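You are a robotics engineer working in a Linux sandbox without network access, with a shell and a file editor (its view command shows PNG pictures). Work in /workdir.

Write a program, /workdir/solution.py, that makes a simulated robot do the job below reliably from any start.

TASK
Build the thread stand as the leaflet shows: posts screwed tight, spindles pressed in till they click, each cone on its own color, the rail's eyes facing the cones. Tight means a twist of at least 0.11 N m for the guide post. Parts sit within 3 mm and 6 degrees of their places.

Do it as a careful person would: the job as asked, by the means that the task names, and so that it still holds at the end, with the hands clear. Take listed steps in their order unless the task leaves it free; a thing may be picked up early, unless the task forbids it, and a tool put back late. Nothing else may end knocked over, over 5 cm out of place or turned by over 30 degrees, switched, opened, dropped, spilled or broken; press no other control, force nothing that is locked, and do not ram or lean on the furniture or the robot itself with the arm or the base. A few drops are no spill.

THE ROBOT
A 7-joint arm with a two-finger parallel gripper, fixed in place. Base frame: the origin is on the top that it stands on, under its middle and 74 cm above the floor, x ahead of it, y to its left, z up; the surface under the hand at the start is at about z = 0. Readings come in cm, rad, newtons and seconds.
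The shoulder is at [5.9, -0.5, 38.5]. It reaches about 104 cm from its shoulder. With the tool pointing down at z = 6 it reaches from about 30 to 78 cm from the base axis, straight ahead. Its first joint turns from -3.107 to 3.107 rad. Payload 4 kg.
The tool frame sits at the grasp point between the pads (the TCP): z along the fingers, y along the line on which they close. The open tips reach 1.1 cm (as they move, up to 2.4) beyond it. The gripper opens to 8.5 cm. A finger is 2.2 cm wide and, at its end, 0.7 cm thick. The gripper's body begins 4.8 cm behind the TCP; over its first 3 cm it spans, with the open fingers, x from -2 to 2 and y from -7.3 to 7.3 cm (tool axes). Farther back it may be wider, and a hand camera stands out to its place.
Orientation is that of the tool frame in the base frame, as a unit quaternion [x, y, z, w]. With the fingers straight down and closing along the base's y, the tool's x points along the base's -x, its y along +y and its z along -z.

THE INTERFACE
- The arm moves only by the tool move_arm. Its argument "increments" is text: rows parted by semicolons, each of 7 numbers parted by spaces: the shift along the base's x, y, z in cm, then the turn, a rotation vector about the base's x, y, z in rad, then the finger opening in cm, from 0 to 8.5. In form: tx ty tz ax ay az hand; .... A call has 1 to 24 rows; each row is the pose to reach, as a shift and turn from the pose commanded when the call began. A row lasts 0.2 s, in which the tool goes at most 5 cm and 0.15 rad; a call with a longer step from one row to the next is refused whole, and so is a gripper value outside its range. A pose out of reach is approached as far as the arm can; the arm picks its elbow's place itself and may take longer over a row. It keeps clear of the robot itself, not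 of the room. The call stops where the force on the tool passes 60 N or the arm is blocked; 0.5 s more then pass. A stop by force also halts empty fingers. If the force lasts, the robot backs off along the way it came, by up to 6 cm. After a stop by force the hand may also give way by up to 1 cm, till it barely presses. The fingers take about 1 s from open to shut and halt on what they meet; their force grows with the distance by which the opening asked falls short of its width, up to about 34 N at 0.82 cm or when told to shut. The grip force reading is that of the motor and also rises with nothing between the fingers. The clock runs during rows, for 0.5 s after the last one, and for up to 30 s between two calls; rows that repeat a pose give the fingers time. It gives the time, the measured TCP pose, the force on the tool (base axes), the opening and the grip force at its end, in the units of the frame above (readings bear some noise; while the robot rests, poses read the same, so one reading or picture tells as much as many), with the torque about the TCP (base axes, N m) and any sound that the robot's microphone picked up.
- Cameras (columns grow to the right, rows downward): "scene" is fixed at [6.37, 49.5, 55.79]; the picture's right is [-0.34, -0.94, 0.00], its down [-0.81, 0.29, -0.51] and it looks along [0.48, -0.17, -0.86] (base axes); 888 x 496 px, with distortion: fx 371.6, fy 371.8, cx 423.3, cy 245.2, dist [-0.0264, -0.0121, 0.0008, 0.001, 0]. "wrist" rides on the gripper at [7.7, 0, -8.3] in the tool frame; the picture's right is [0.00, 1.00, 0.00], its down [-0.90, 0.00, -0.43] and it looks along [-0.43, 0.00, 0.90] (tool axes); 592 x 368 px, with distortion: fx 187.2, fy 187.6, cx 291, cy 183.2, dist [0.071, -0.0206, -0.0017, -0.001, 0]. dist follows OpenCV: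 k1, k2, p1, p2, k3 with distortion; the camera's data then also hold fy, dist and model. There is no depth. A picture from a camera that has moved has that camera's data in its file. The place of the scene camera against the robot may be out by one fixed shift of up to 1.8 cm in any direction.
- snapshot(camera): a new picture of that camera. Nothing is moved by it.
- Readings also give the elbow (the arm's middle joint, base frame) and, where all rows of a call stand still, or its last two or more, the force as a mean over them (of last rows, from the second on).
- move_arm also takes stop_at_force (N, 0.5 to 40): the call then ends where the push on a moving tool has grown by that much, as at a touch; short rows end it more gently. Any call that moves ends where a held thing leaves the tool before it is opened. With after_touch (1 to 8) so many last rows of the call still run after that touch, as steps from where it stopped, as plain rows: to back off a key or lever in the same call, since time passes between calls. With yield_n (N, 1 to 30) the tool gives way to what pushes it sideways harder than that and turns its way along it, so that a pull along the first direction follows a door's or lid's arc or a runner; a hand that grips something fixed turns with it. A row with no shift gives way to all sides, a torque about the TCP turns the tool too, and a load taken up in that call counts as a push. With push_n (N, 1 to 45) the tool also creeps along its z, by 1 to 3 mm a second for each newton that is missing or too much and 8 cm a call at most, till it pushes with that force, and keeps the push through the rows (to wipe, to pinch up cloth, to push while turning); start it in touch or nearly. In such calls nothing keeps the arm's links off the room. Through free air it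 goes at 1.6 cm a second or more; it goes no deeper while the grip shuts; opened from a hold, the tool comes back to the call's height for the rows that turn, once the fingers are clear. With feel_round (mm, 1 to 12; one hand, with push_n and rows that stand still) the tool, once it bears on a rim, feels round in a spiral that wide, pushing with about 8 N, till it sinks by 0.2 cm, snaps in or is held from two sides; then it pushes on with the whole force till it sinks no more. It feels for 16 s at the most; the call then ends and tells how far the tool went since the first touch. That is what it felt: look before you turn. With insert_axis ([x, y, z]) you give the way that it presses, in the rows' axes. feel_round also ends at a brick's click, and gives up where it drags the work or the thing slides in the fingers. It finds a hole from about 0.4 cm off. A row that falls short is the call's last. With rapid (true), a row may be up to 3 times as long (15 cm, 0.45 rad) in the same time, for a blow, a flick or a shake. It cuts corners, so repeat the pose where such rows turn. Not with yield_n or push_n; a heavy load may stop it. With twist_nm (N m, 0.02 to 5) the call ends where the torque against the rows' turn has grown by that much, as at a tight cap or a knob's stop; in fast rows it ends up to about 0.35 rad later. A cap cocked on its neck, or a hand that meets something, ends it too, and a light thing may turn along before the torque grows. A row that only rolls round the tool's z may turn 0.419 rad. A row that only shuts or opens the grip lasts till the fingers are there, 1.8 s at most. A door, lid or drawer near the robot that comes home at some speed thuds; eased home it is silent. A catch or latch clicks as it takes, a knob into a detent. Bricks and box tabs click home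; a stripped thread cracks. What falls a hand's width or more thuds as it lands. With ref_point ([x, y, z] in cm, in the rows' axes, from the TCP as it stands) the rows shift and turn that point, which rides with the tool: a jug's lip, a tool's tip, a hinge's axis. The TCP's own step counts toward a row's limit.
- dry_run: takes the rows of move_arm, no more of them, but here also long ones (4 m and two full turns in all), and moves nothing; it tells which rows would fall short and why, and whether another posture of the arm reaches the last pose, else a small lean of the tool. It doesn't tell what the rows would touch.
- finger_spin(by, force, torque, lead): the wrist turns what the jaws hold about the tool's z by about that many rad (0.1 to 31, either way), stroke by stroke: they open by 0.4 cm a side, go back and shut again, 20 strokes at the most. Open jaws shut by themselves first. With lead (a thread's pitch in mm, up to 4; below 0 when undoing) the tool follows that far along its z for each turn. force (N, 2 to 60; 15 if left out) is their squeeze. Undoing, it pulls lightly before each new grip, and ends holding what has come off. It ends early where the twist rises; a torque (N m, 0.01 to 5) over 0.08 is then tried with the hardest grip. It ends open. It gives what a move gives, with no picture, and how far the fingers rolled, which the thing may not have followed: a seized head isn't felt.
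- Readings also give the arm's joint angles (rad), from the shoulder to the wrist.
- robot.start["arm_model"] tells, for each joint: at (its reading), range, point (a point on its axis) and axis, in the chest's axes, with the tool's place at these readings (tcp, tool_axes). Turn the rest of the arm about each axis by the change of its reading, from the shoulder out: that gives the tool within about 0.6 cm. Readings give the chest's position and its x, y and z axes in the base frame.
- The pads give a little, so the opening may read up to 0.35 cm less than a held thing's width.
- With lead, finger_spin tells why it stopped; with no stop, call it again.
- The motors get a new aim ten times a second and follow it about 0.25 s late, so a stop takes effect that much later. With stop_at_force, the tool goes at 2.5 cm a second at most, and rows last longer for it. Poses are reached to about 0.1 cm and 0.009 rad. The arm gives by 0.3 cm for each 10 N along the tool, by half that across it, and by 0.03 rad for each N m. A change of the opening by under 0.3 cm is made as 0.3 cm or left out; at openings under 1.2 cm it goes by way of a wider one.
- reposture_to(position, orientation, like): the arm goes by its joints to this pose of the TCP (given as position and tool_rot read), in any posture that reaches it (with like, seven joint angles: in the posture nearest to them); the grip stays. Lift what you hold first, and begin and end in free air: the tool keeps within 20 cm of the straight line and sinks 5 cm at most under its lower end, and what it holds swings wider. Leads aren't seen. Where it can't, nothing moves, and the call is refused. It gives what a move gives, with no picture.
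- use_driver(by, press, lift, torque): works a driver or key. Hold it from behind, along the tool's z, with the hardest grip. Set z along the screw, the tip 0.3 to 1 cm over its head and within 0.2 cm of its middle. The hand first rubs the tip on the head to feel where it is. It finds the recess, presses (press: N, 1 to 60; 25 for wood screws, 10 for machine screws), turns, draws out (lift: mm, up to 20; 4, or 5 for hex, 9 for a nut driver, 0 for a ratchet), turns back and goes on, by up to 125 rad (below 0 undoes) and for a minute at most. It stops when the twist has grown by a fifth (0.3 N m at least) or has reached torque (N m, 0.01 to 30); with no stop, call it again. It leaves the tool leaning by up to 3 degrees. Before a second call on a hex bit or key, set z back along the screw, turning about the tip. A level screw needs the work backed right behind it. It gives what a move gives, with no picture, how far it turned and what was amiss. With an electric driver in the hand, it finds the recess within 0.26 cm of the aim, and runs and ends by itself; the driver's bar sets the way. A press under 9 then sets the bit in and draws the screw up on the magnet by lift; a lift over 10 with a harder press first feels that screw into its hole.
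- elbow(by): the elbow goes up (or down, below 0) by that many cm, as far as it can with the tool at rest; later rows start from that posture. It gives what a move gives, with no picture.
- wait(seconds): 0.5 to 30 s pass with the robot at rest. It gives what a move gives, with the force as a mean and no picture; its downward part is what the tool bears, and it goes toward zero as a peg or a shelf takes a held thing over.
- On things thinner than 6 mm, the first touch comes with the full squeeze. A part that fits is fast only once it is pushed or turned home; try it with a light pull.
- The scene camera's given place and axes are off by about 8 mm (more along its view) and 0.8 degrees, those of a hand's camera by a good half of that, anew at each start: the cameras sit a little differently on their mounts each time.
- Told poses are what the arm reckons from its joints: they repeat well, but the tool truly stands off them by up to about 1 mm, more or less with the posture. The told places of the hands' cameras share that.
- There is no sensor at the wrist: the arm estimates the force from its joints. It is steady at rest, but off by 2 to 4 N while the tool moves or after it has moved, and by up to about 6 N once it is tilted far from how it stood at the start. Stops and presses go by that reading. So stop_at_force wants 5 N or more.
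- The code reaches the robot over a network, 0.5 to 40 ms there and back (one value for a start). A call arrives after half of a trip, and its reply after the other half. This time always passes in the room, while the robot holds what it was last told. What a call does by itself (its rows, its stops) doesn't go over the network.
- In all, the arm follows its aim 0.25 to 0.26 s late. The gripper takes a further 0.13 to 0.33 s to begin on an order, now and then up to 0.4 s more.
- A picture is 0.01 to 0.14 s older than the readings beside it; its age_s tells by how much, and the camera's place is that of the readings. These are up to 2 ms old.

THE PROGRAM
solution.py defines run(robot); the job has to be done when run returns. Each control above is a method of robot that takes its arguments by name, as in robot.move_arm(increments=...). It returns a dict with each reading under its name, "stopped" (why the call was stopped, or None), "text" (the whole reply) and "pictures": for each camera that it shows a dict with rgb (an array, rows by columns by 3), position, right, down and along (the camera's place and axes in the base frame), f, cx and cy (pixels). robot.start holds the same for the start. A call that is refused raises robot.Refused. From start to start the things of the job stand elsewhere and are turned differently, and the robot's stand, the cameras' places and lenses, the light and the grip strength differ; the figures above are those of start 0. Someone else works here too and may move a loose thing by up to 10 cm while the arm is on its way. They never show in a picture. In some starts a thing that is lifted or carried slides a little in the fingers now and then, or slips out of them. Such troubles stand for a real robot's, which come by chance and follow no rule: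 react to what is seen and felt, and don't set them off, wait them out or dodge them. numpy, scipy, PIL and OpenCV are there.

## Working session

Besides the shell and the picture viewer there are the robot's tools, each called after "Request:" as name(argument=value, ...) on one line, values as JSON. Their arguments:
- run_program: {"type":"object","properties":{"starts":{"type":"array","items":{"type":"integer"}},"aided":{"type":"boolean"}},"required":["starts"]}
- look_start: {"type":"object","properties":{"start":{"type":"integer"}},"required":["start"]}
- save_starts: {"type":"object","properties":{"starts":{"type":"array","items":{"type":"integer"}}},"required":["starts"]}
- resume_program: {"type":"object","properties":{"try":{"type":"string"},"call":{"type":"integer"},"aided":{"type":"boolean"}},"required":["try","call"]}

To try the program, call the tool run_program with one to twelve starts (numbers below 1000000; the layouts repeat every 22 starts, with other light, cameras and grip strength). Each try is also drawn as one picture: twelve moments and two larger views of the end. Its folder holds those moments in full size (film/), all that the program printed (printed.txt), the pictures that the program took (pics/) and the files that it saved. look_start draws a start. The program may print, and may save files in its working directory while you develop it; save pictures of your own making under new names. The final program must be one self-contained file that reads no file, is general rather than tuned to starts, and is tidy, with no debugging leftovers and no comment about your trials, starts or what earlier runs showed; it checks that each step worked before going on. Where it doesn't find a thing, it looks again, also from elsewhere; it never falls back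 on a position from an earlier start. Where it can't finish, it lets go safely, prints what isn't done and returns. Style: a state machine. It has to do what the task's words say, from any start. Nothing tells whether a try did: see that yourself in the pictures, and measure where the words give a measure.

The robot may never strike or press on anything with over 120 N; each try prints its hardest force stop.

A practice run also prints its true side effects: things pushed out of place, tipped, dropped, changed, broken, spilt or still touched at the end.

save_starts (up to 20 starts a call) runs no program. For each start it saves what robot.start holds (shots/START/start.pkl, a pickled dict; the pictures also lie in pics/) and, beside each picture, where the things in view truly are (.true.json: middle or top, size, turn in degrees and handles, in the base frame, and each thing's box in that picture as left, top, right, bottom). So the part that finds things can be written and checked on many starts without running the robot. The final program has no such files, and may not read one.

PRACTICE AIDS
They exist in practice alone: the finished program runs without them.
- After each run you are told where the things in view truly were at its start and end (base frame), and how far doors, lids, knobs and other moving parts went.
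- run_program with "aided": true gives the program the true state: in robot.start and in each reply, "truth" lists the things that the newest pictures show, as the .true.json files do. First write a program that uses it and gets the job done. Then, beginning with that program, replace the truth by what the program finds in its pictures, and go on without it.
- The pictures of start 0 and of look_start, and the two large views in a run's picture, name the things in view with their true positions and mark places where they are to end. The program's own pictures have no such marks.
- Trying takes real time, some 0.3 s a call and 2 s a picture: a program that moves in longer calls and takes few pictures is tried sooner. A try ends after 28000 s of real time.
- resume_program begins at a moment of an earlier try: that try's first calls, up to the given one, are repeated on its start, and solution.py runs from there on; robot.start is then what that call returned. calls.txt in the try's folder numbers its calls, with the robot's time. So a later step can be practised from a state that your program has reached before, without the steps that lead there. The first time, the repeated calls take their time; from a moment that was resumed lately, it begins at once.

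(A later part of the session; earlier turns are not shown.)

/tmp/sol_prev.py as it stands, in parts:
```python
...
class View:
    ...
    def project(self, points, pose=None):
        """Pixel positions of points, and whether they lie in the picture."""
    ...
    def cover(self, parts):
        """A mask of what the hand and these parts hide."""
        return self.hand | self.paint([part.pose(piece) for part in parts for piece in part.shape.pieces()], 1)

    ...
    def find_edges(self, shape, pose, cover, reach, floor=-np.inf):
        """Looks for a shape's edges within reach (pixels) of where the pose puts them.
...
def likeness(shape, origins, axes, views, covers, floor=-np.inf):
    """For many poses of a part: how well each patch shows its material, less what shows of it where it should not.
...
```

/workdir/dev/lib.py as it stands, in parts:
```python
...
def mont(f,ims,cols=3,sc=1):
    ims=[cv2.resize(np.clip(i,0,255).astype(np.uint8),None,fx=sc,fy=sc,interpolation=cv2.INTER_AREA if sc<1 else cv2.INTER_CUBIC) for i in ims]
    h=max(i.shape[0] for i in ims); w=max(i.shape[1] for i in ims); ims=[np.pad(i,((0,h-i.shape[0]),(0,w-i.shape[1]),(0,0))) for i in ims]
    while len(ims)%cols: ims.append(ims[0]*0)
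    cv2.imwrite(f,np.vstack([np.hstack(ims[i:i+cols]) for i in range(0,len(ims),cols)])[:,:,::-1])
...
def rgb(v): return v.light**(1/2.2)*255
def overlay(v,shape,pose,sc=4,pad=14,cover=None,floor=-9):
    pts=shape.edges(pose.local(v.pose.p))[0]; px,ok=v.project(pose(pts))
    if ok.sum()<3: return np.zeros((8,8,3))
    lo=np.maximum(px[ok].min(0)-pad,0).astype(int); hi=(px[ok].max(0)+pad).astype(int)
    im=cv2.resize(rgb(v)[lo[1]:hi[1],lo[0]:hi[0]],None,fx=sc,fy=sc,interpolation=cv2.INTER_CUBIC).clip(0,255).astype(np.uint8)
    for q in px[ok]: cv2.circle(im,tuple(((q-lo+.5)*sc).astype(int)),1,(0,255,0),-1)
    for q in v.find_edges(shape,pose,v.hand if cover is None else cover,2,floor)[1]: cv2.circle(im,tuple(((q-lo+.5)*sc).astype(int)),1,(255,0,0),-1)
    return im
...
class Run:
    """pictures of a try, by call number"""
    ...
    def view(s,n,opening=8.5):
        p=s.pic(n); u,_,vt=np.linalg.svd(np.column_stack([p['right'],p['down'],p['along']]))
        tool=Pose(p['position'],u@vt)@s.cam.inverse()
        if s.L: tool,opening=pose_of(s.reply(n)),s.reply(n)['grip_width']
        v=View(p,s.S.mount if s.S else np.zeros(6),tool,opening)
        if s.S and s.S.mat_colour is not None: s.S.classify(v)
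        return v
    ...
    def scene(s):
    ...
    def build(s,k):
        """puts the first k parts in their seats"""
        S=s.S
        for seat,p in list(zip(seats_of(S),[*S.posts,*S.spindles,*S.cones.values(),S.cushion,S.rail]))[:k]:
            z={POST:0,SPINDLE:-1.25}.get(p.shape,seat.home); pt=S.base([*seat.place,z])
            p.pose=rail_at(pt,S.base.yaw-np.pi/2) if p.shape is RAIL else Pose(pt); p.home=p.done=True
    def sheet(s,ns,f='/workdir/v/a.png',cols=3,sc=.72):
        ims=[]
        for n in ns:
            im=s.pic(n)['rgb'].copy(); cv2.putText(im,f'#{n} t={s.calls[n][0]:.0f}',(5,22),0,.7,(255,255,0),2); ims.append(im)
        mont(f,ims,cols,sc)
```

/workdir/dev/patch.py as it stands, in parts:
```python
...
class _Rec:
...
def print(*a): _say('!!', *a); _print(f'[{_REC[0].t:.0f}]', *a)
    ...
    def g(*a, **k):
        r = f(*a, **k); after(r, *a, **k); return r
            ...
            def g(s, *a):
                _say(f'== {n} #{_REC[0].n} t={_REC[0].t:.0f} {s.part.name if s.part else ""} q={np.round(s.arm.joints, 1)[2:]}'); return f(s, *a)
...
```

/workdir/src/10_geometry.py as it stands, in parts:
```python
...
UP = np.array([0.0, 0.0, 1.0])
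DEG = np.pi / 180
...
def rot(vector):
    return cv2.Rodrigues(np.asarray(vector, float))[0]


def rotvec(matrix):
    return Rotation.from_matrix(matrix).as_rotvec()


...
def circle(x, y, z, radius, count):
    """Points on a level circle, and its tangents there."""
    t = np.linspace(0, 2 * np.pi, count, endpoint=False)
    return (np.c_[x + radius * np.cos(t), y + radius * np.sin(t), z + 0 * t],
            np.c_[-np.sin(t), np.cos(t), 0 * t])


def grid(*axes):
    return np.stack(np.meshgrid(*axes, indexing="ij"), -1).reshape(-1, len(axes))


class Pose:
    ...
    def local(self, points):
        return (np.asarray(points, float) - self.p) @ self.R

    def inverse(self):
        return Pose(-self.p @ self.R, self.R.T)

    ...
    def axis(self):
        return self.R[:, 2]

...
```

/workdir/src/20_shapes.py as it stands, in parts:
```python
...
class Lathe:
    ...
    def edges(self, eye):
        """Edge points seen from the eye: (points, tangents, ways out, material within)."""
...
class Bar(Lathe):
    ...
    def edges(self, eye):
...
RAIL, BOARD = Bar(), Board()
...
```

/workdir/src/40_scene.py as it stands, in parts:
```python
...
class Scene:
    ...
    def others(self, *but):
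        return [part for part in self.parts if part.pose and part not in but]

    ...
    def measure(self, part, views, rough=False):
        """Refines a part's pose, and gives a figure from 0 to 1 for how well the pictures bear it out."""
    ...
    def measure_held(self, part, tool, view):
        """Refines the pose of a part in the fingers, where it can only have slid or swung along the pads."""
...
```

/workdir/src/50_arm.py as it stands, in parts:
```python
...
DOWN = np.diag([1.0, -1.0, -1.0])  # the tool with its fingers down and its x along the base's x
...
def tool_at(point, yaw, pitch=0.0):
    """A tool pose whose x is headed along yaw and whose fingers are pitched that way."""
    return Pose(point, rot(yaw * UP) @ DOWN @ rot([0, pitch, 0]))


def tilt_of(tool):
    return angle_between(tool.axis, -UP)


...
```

View /workdir/v/a.png

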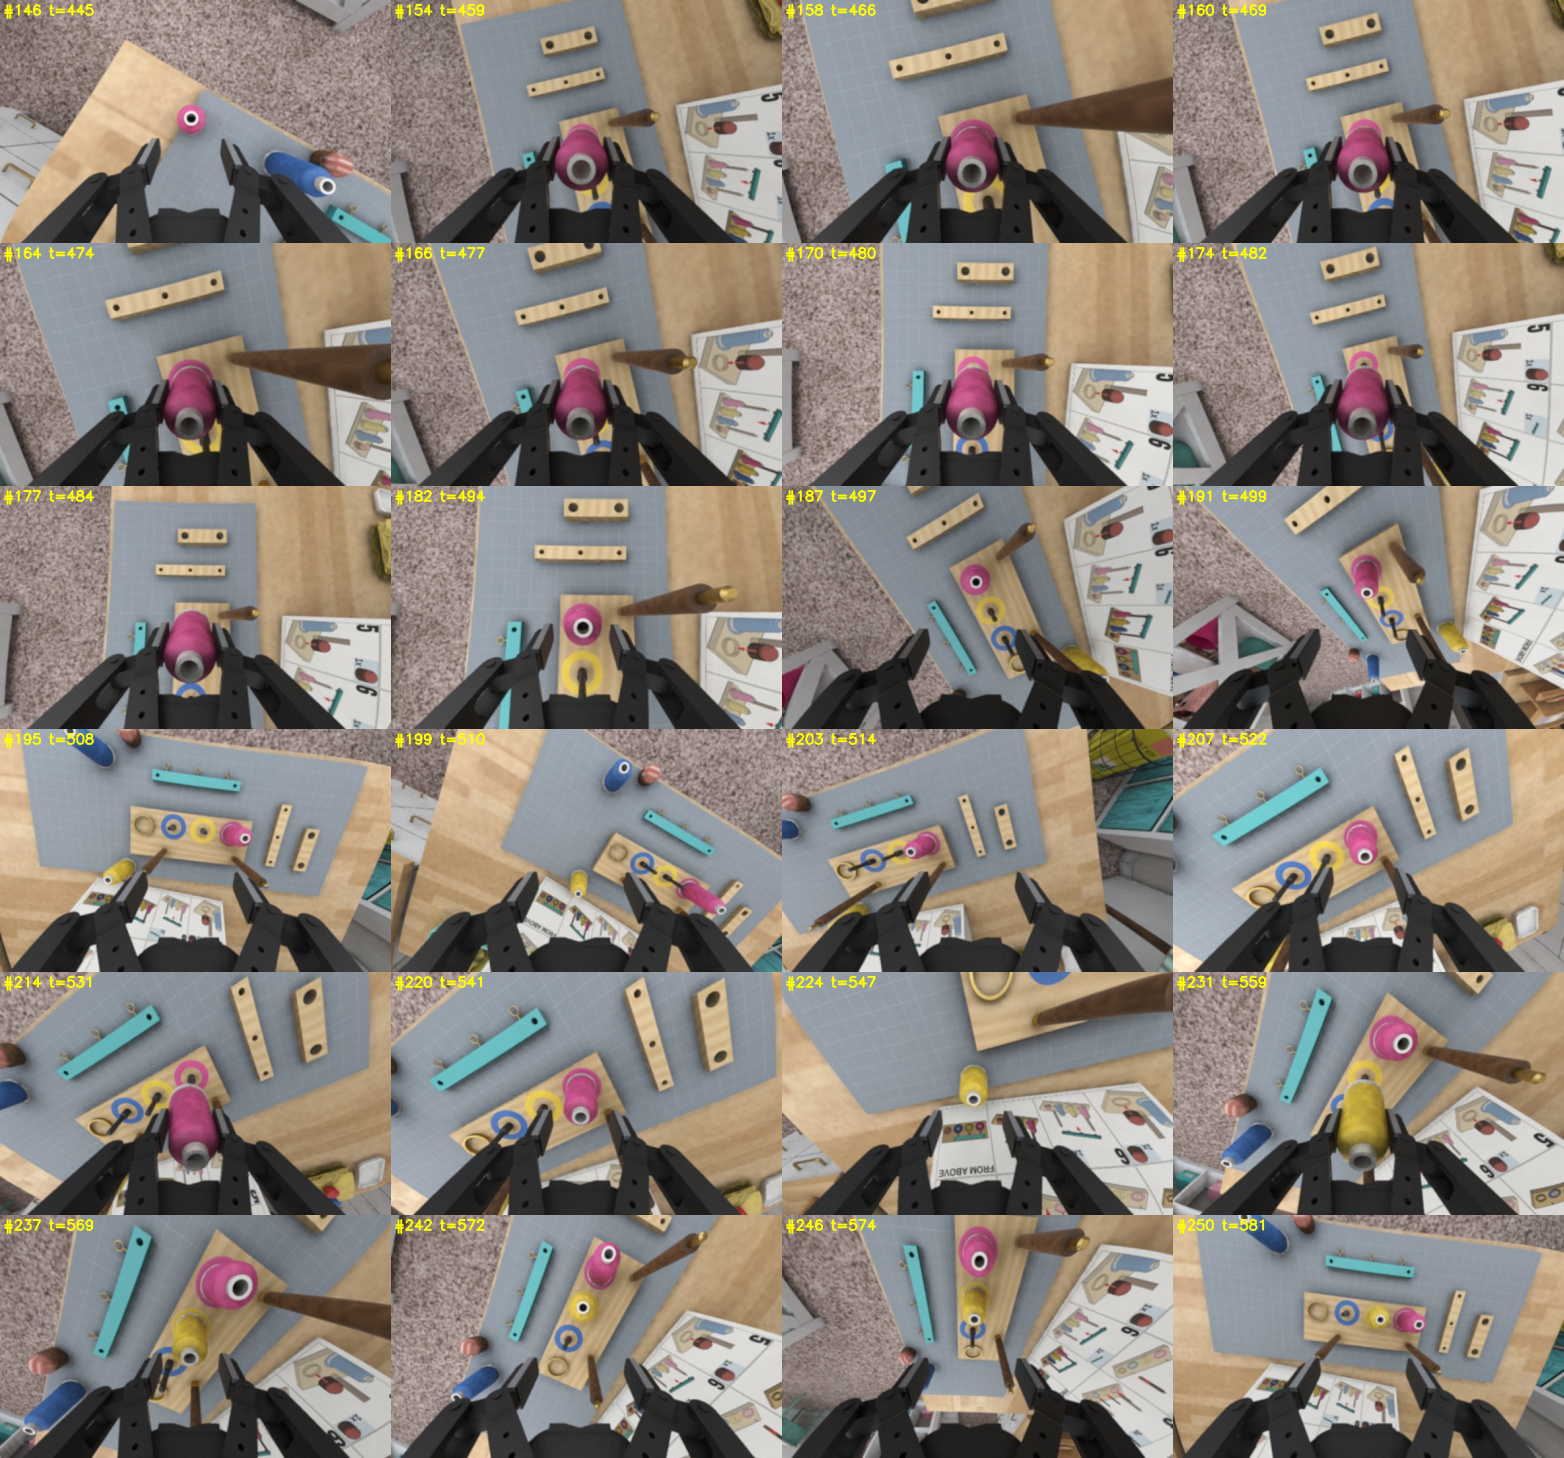

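View /workdir/v/b.png

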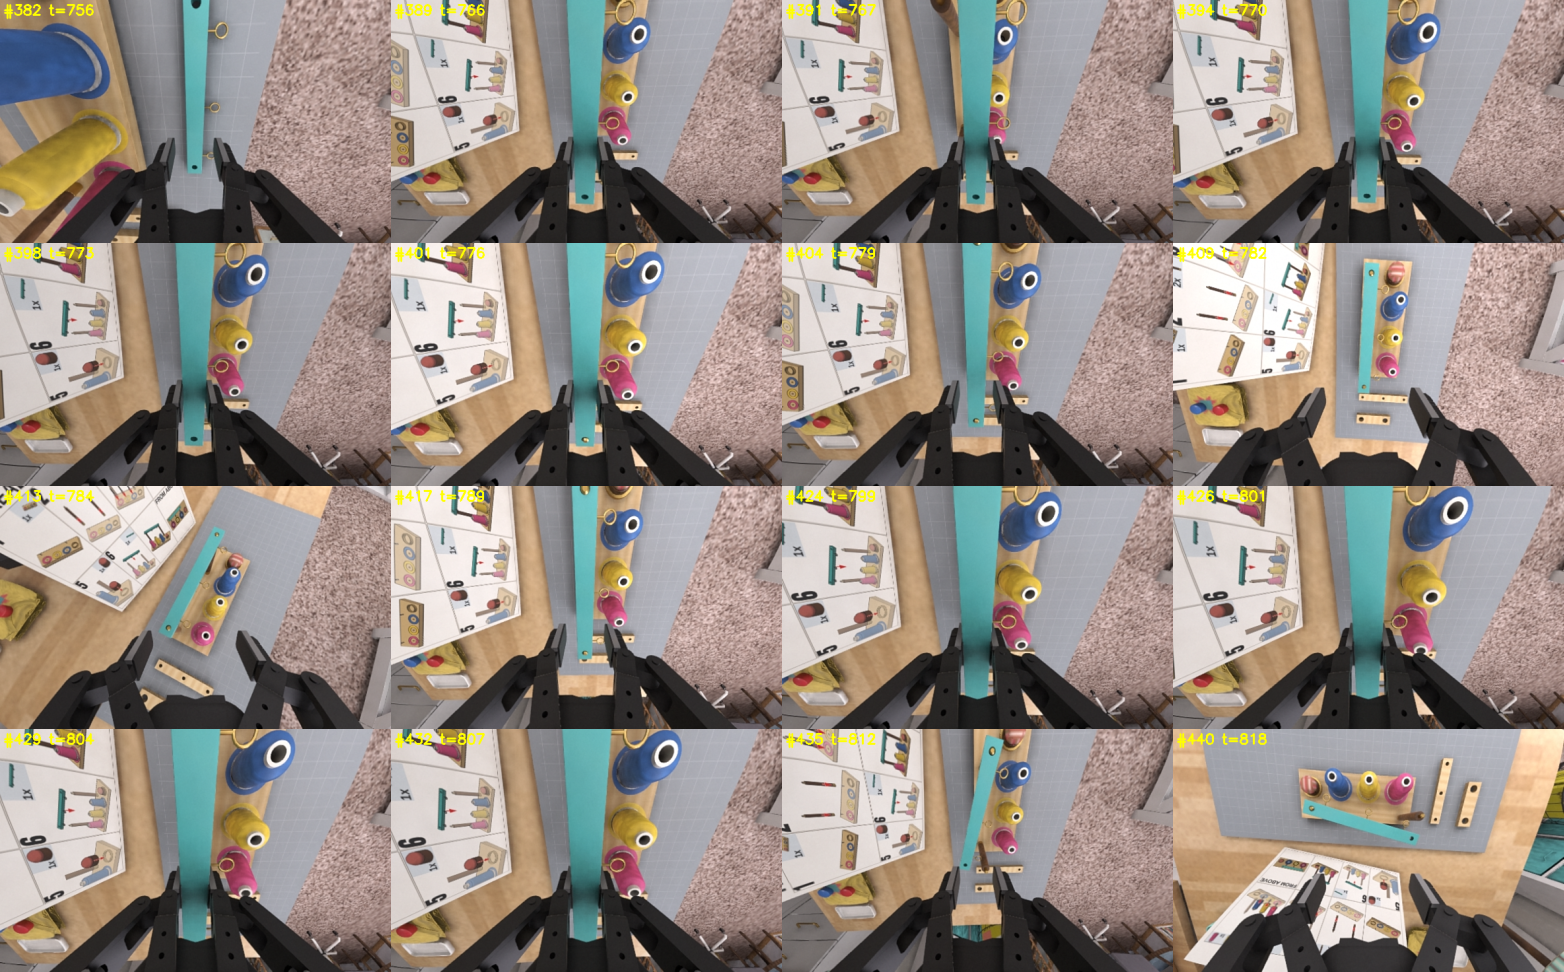

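```bash
cd /workdir && export OMP_NUM_THREADS=1; cat > /tmp/p3.py <<'E'
exec(open('/workdir/dev/lib.py').read())
R=Run('017_start5'); S=R.scene(); R.build(5); ims=[]
def held(n,col,pitch,h=6.3):
    v=R.view(n,4.5); p=S.cones[col]; p.pose=v.tool@tool_at(h*UP,0,pitch*DEG).inverse(); nom=p.pose
    ims.append(overlay(v,p.shape,nom,3,10)); q=S.measure_held(p,v.tool,v); ims.append(overlay(v,p.shape,p.pose,3,10))
    print(n,col,f'tilt {tilt_of(v.tool)/DEG:.1f} q {q:.2f}',v.tool.local(p.pose.p)-v.tool.local(nom.p),rotvec(v.tool.R.T@p.pose.R@nom.R.T@v.tool.R)/DEG)
held(154,'pink',36); held(214,'pink',0); held(231,'yellow',0)
for n,col,xy in ((182,'pink',(50.1,36.7)),(220,'pink',(50.1,36.7)),(237,'yellow',(44.6,42.5)),(242,'yellow',(44.6,42.5))):
    v=R.view(n,6); p=S.cones[col]; p.pose=nom=Pose([*xy,S.base.p[2]]); ims.append(overlay(v,p.shape,nom,4,10)); q=S.measure(p,[v]); ims.append(overlay(v,p.shape,p.pose,4,10))
    print(n,col,f'q {q:.2f}',p.pose.p-nom.p,p.pose.axis,likeness(p.shape,nom.p[None],nom.axis[None],[v],[v.cover(S.others(p))]))
mont('/workdir/v/a.png',ims,4)
E
python3 /tmp/p3.py
```

```text
154 pink tilt 28.1 q 0.64 [1.403 0.128 0.257] [-0.08  10.69  -0.045]
214 pink tilt 0.4 q 0.40 [-0.777 -0.14  -1.205] [  0.286 -13.469   0.02 ]
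231 yellow tilt 0.4 q 0.66 [-0.074  0.037 -0.258] [ 0.1   -1.46   0.001]
182 pink q 0.46 [0.132 0.125 0.014] [-0.  0.  1.] (array([0.273]), array([0.687]))
220 pink q 0.47 [0.175 0.032 0.029] [ 0. -0.  1.] (array([0.476]), array([0.632]))
237 yellow q 0.40 [0.098 0.019 0.03 ] [ 0. -0.  1.] (array([0.439]), array([0.653]))
242 yellow q 0.00 [-0.435  0.079  0.017] [0. 0. 1.] (array([-0.008]), array([0.692]))
```

View /workdir/v/a.png

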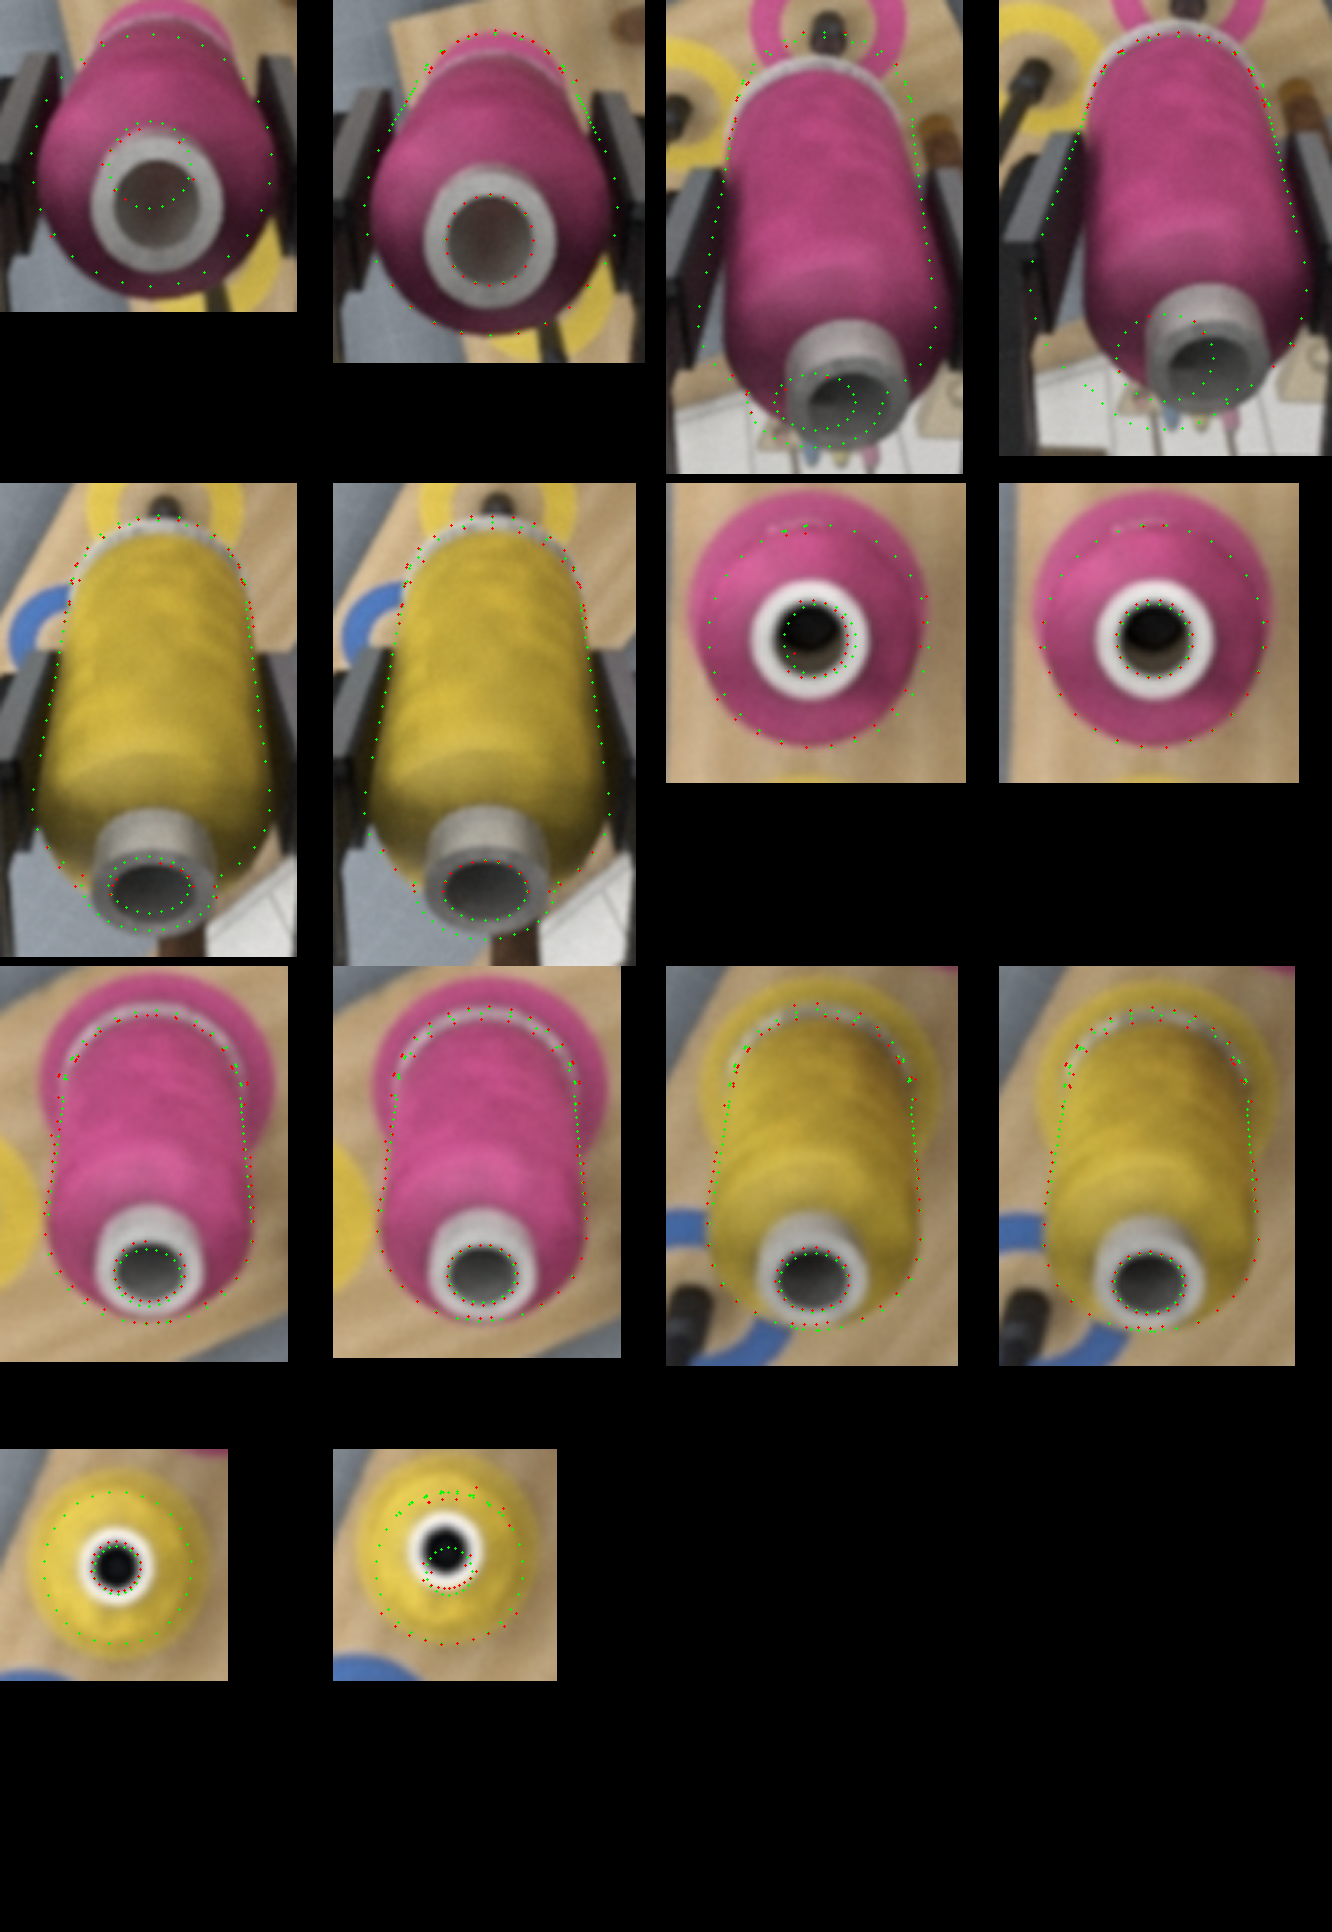

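```bash
cd /workdir && export OMP_NUM_THREADS=1; cat > /tmp/p4.py <<'E'
exec(open('/workdir/dev/lib.py').read())
def ov(v,shape,pose,sc=2):
    im=cv2.resize(rgb(v),None,fx=sc,fy=sc,interpolation=cv2.INTER_CUBIC).clip(0,255).astype(np.uint8)
    pts=shape.edges(pose.local(v.pose.p))[0]; px,ok=v.project(pose(pts))
    for q in px[ok]: cv2.circle(im,tuple(((q+.5)*sc).astype(int)),1,(0,0,255),-1)
    for q in v.find_edges(shape,pose,v.hand,2)[1]: cv2.circle(im,tuple(((q+.5)*sc).astype(int)),1,(255,0,0),-1)
    c=int(px[ok][:,0].mean()*sc); return im[:,max(c-130,0):c+130]
ims=[]
for run,ns,hs in (('017_start1',[(404,3.7),(409,8.5),(413,8.5),(417,4.2)],[389,394,398,401]),('017_start8',[(406,3.7),(411,8.5),(415,8.5)],[398,400,403])):
    R=Run(run); S=R.scene(); R.build(10); p=S.rail; nom=p.pose
    for n,w in ns:
        v=R.view(n,w); p.pose=nom; ims.append(ov(v,RAIL,nom))
        for rough in (0,1):
            p.pose=nom; q=S.measure(p,[v],rough); print(run,n,f'q {q:.2f}',(S.base.local(p.pose(RAIL.hole_centres))-S.base.local(nom(RAIL.hole_centres))).ravel(),(S.base.inverse()@p.pose).R[:,0])
    for n in hs:
        v=R.view(n,2.4); way=np.sign(v.tool.R[:,0]@nom.axis); hold=Pose(UP*11.6,rot(np.pi/2*UP)@DOWN@rot([0,way*np.pi/2,0]))
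        for turn in (90,270):
          for way in (-1,1):
            h=Pose(UP*11.6,rot(turn*DEG*UP)@DOWN@rot([0,way*np.pi/2,0]))@Pose([-2.7,0,-1.9])
            if np.linalg.norm(rotvec((nom@h).R@v.tool.R.T))<.5: p.pose=g=v.tool@h.inverse()
        q=S.measure_held(p,v.tool,v); print(run,n,f'held q {q:.2f}',v.tool.local(p.middle),rotvec(v.tool.R.T@p.pose.R@g.R.T@v.tool.R)/DEG,(S.base.local(p.pose(RAIL.hole_centres))-S.base.local(nom(RAIL.hole_centres))).ravel())
        if n in (389,401,403): ims.append(ov(v,RAIL,p.pose))
mont('/workdir/v/a.png',ims,5)
E
python3 /tmp/p4.py
```

```text
017_start1 404 q 0.83 [ 0.141 -0.021 -0.228  0.143  0.056  0.027] [-0.004 -1.    -0.003]
017_start1 404 q 0.83 [ 0.236 -0.018 -0.3    0.24   0.057  0.096] [0.004 1.    0.007]
017_start1 409 q 0.80 [-0.078 -0.057  0.264 -0.077  0.009  0.181] [-0.003 -1.    -0.001]
017_start1 409 q 0.84 [-0.41  -0.006  0.991 -0.365 -0.029 -0.358] [ 0.001 -1.     0.   ]
017_start1 413 q 0.85 [-0.045 -0.12  -0.009 -0.044 -0.006 -0.192] [-0.005 -1.    -0.011]
017_start1 413 q 0.85 [-0.045 -0.12  -0.009 -0.044 -0.006 -0.191] [-0.005 -1.    -0.011]
017_start1 417 q 0.82 [ 0.066 -0.004 -0.196  0.067  0.047 -0.021] [-0.003 -1.    -0.002]
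017_start1 417 q 0.82 [ 0.115  0.001 -0.238  0.117  0.052  0.021] [0.003 1.    0.009]
017_start1 389 held q 0.92 [ 2.706 -0.059  2.117] [0.053 0.115 0.166] [-0.095  0.013  3.164 -0.094  0.162  3.209]
017_start1 394 held q 0.95 [ 2.742 -0.051  2.069] [0.044 0.826 0.176] [-0.04   0.073  1.413 -0.04   0.014  1.267]
017_start1 398 held q 0.95 [ 2.75  -0.052  2.071] [0.046 0.775 0.152] [-0.026  0.014  0.978 -0.025 -0.022  0.823]
017_start1 401 held q 0.94 [ 2.702 -0.053  2.068] [0.045 0.036 0.11 ] [-0.062 -0.039 -0.078 -0.061 -0.011  0.062]
017_start8 406 q 0.81 [ 0.225 -0.061 -0.155  0.225 -0.051 -0.06 ] [-0.    -1.    -0.002]
017_start8 406 q 0.81 [ 0.225 -0.06  -0.156  0.226 -0.052 -0.062] [0.    1.    0.002]
017_start8 411 q 0.85 [ 0.048  0.024 -0.177  0.048 -0.001 -0.147] [ 0.001 -1.    -0.014]
017_start8 411 q 0.85 [ 0.082  0.04  -0.253  0.082  0.044 -0.294] [0.    1.    0.014]
017_start8 415 q 0.84 [-0.168  0.067 -0.253 -0.166 -0.05   0.045] [ 0.006 -1.    -0.   ]
017_start8 415 q 0.84 [-0.172  0.13  -0.427 -0.162 -0.098  0.173] [ 0.012 -1.     0.013]
017_start8 398 held q 0.88 [2.198 0.08  2.094] [ 0.014 -0.066  0.016] [0.28  0.009 3.174 0.28  0.045 3.168]
017_start8 400 held q 0.88 [2.254 0.081 2.038] [0.022 0.046 0.082] [ 0.267 -3.144  3.164  0.267 -3.094  3.207]
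017_start8 403 held q 0.81 [2.626 0.059 1.975] [-0.02  -0.493  0.074] [-0.117 -0.056  0.074 -0.116 -0.017 -0.09 ]
```

View /workdir/v/a.png

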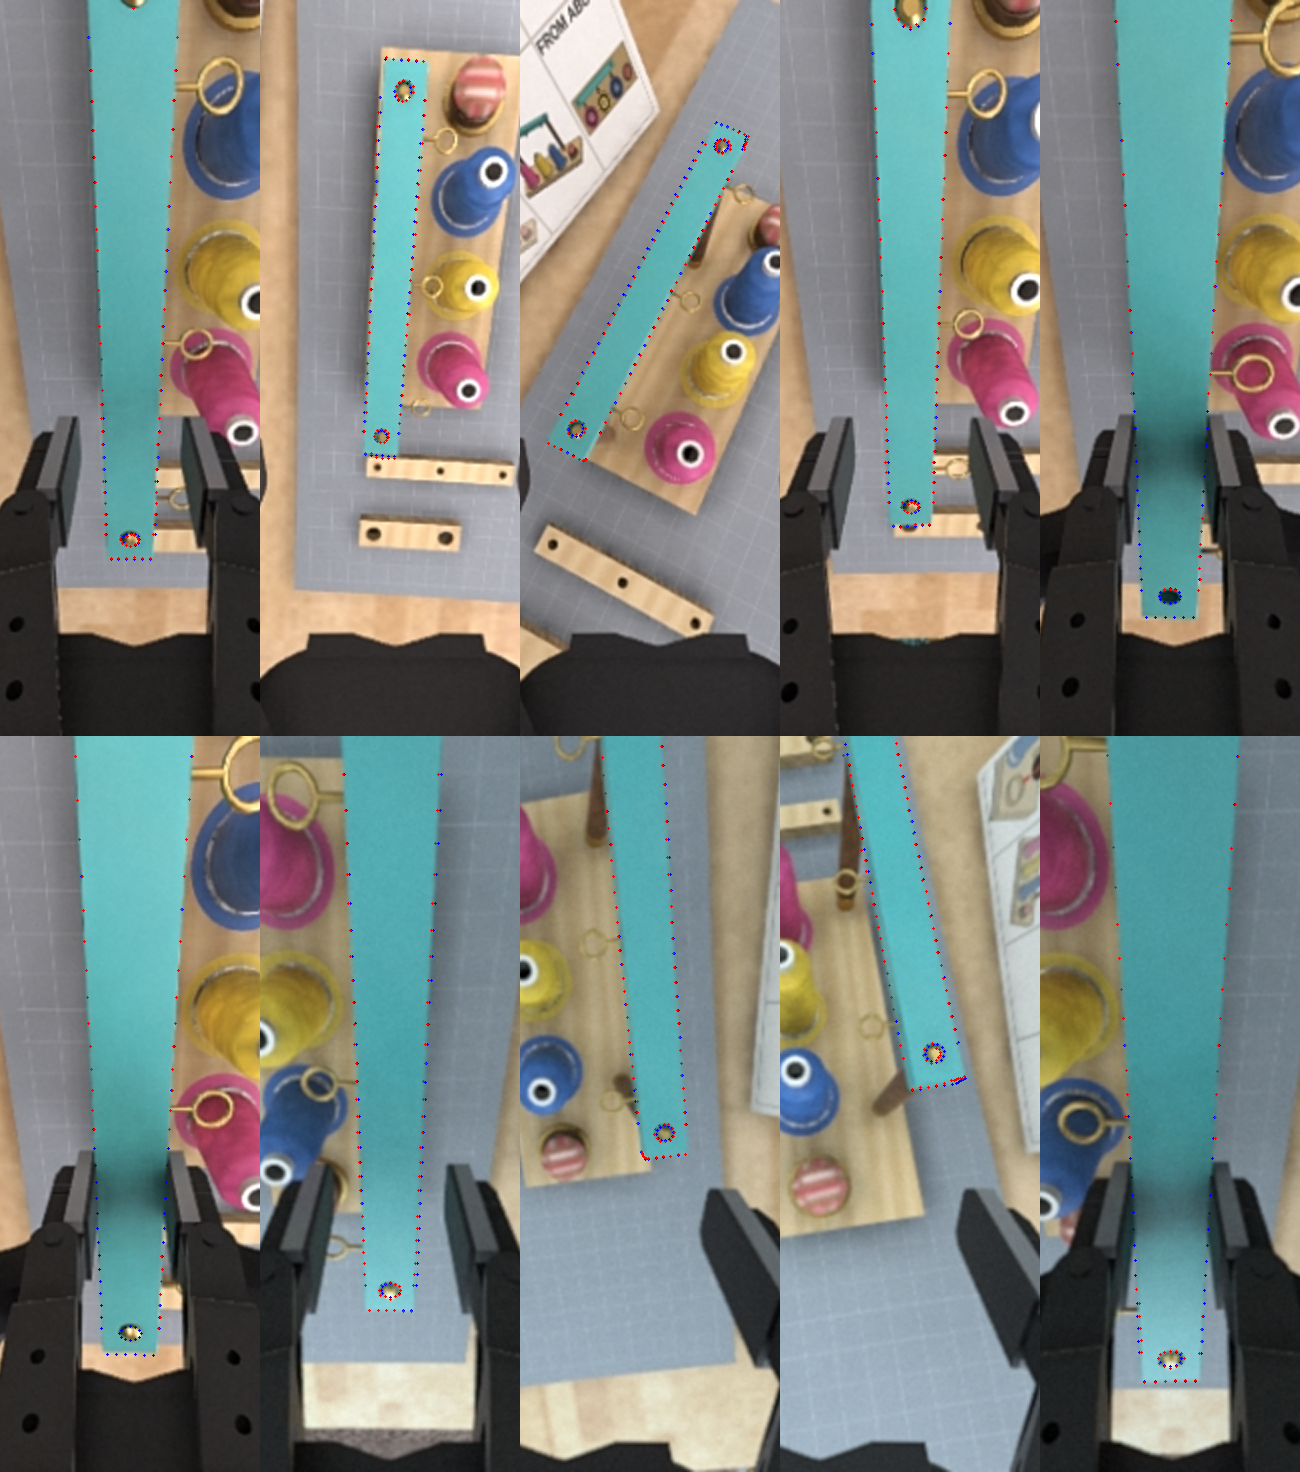

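```bash
cd /workdir && export OMP_NUM_THREADS=1; cat > /tmp/p2.py <<'E'
exec(open('/workdir/dev/lib.py').read())
R=Run('017_start1'); R.sheet([145,149,153,161,170,174,179,188,192,201,209,217,221,238,246,252,293,300,303,339,348,356,363,368],cols=4,sc=.66)
R=Run('017_start2'); R.sheet([144,153,161,168,174,178,185,189,193,196,221,226],'/workdir/v/b.png',cols=4,sc=.66)
E
python3 /tmp/p2.py
```

```text
(no output)
```

View /workdir/v/a.png

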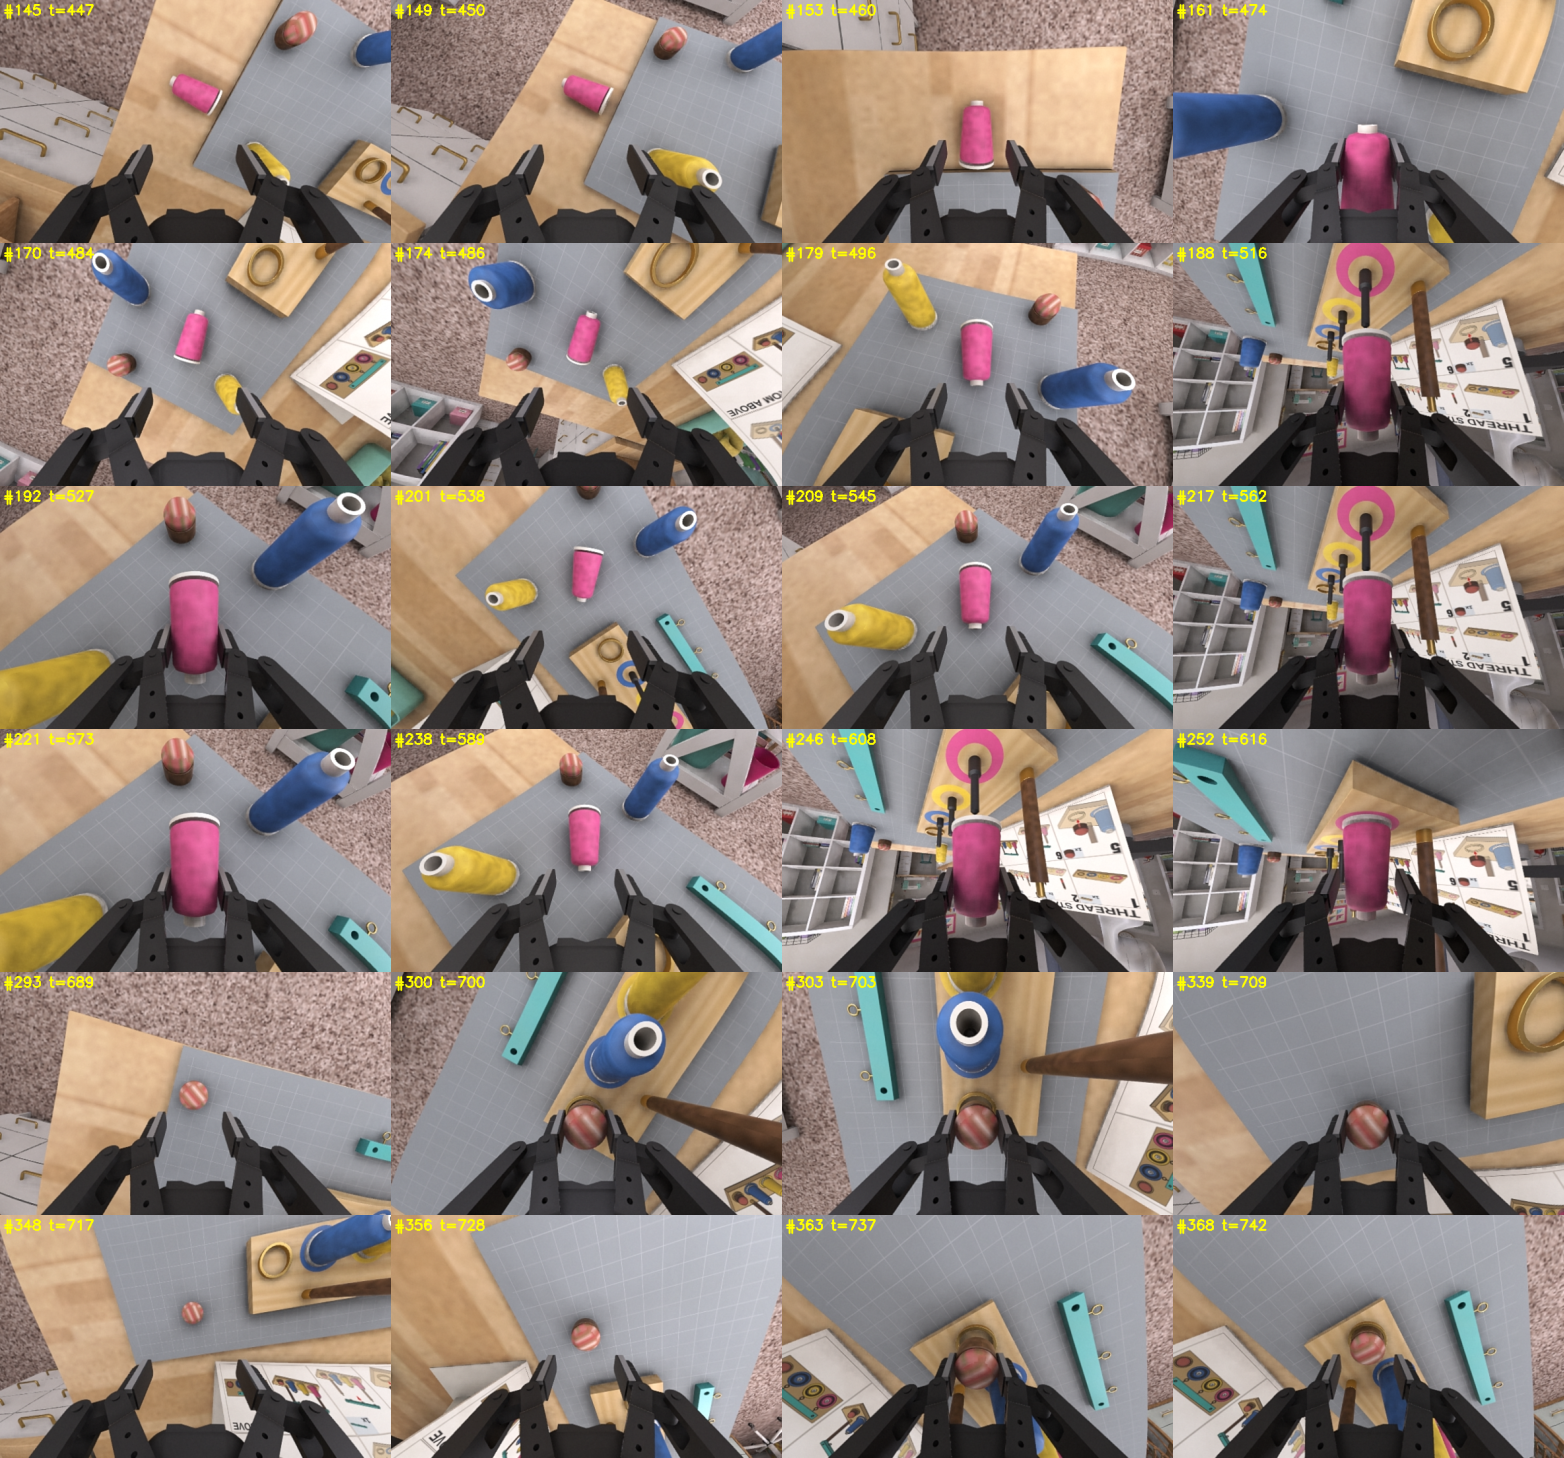

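View /workdir/v/b.png

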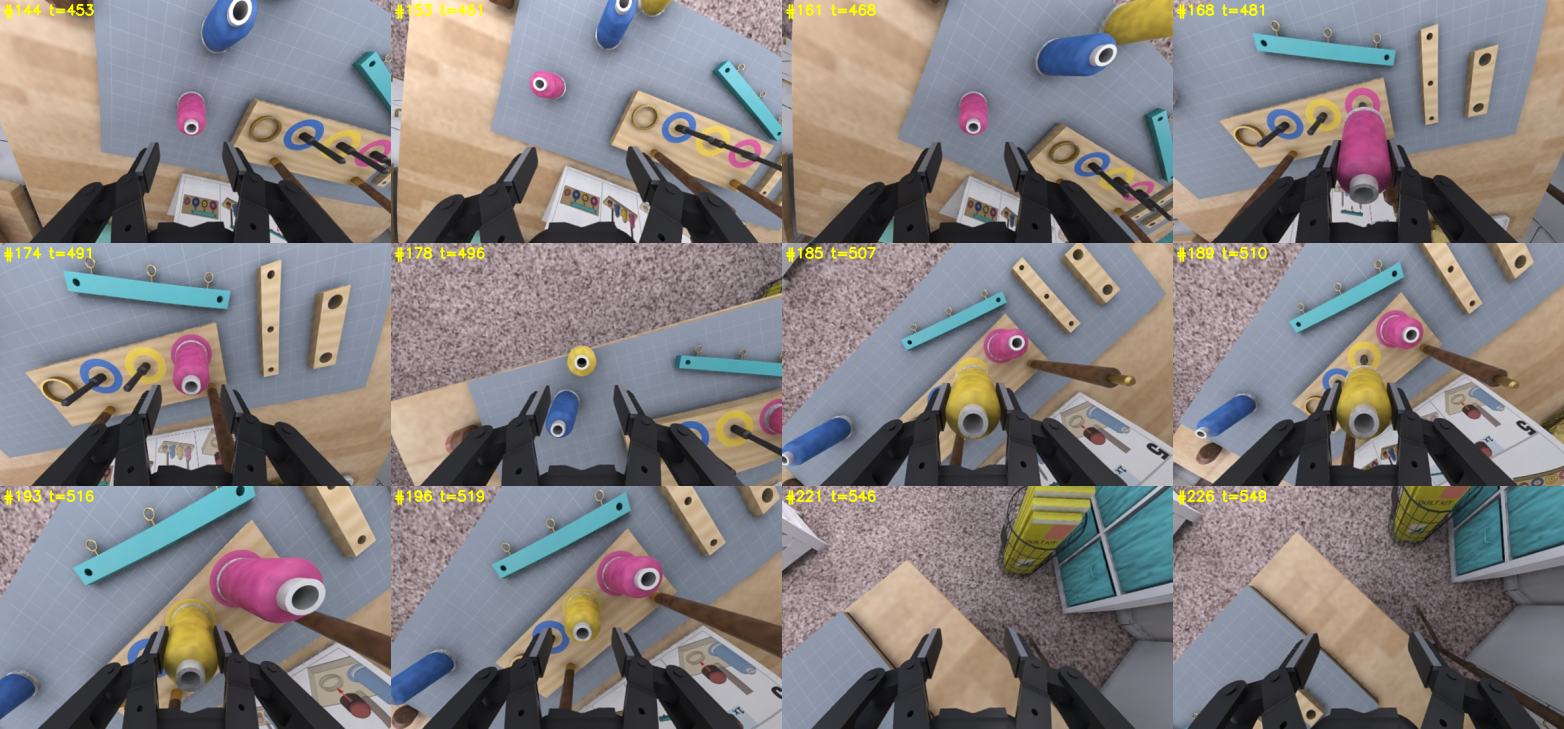

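```bash
cd /workdir && export OMP_NUM_THREADS=1; cat > /tmp/p5.py <<'E'
exec(open('/workdir/dev/lib.py').read())
# rectified views of the rail's mid plane
ims=[]
for run,ns in (('017_start1',[(404,3.7),(401,2.4),(417,4.2)]),('017_start8',[(406,3.7),(403,2.4)])):
    R=Run(run); S=R.scene(); R.build(10); p=S.rail; nom=p.pose
    for n,w in ns:
        v=R.view(n,w); xs=np.arange(-2,4,1/60); zs=np.arange(0,23.2,1/60)
        pts=nom(grid(xs,[0],zs)); px,ok=v.project(pts); im=cv2.remap(rgb(v).astype(np.float32),px.reshape(len(xs),len(zs),2).astype(np.float32),None,cv2.INTER_CUBIC)
        im=im.clip(0,255).astype(np.uint8)
        for h in RAIL.eyes:
            for r in (.58,.8): cv2.circle(im,(int(h*60),int(4.45*60)),int(r*60),(255,0,0),1)
        ims.append(im[120:])
mont('/workdir/v/a.png',ims,1)
E
python3 /tmp/p5.py
```

```text
(no output)
```

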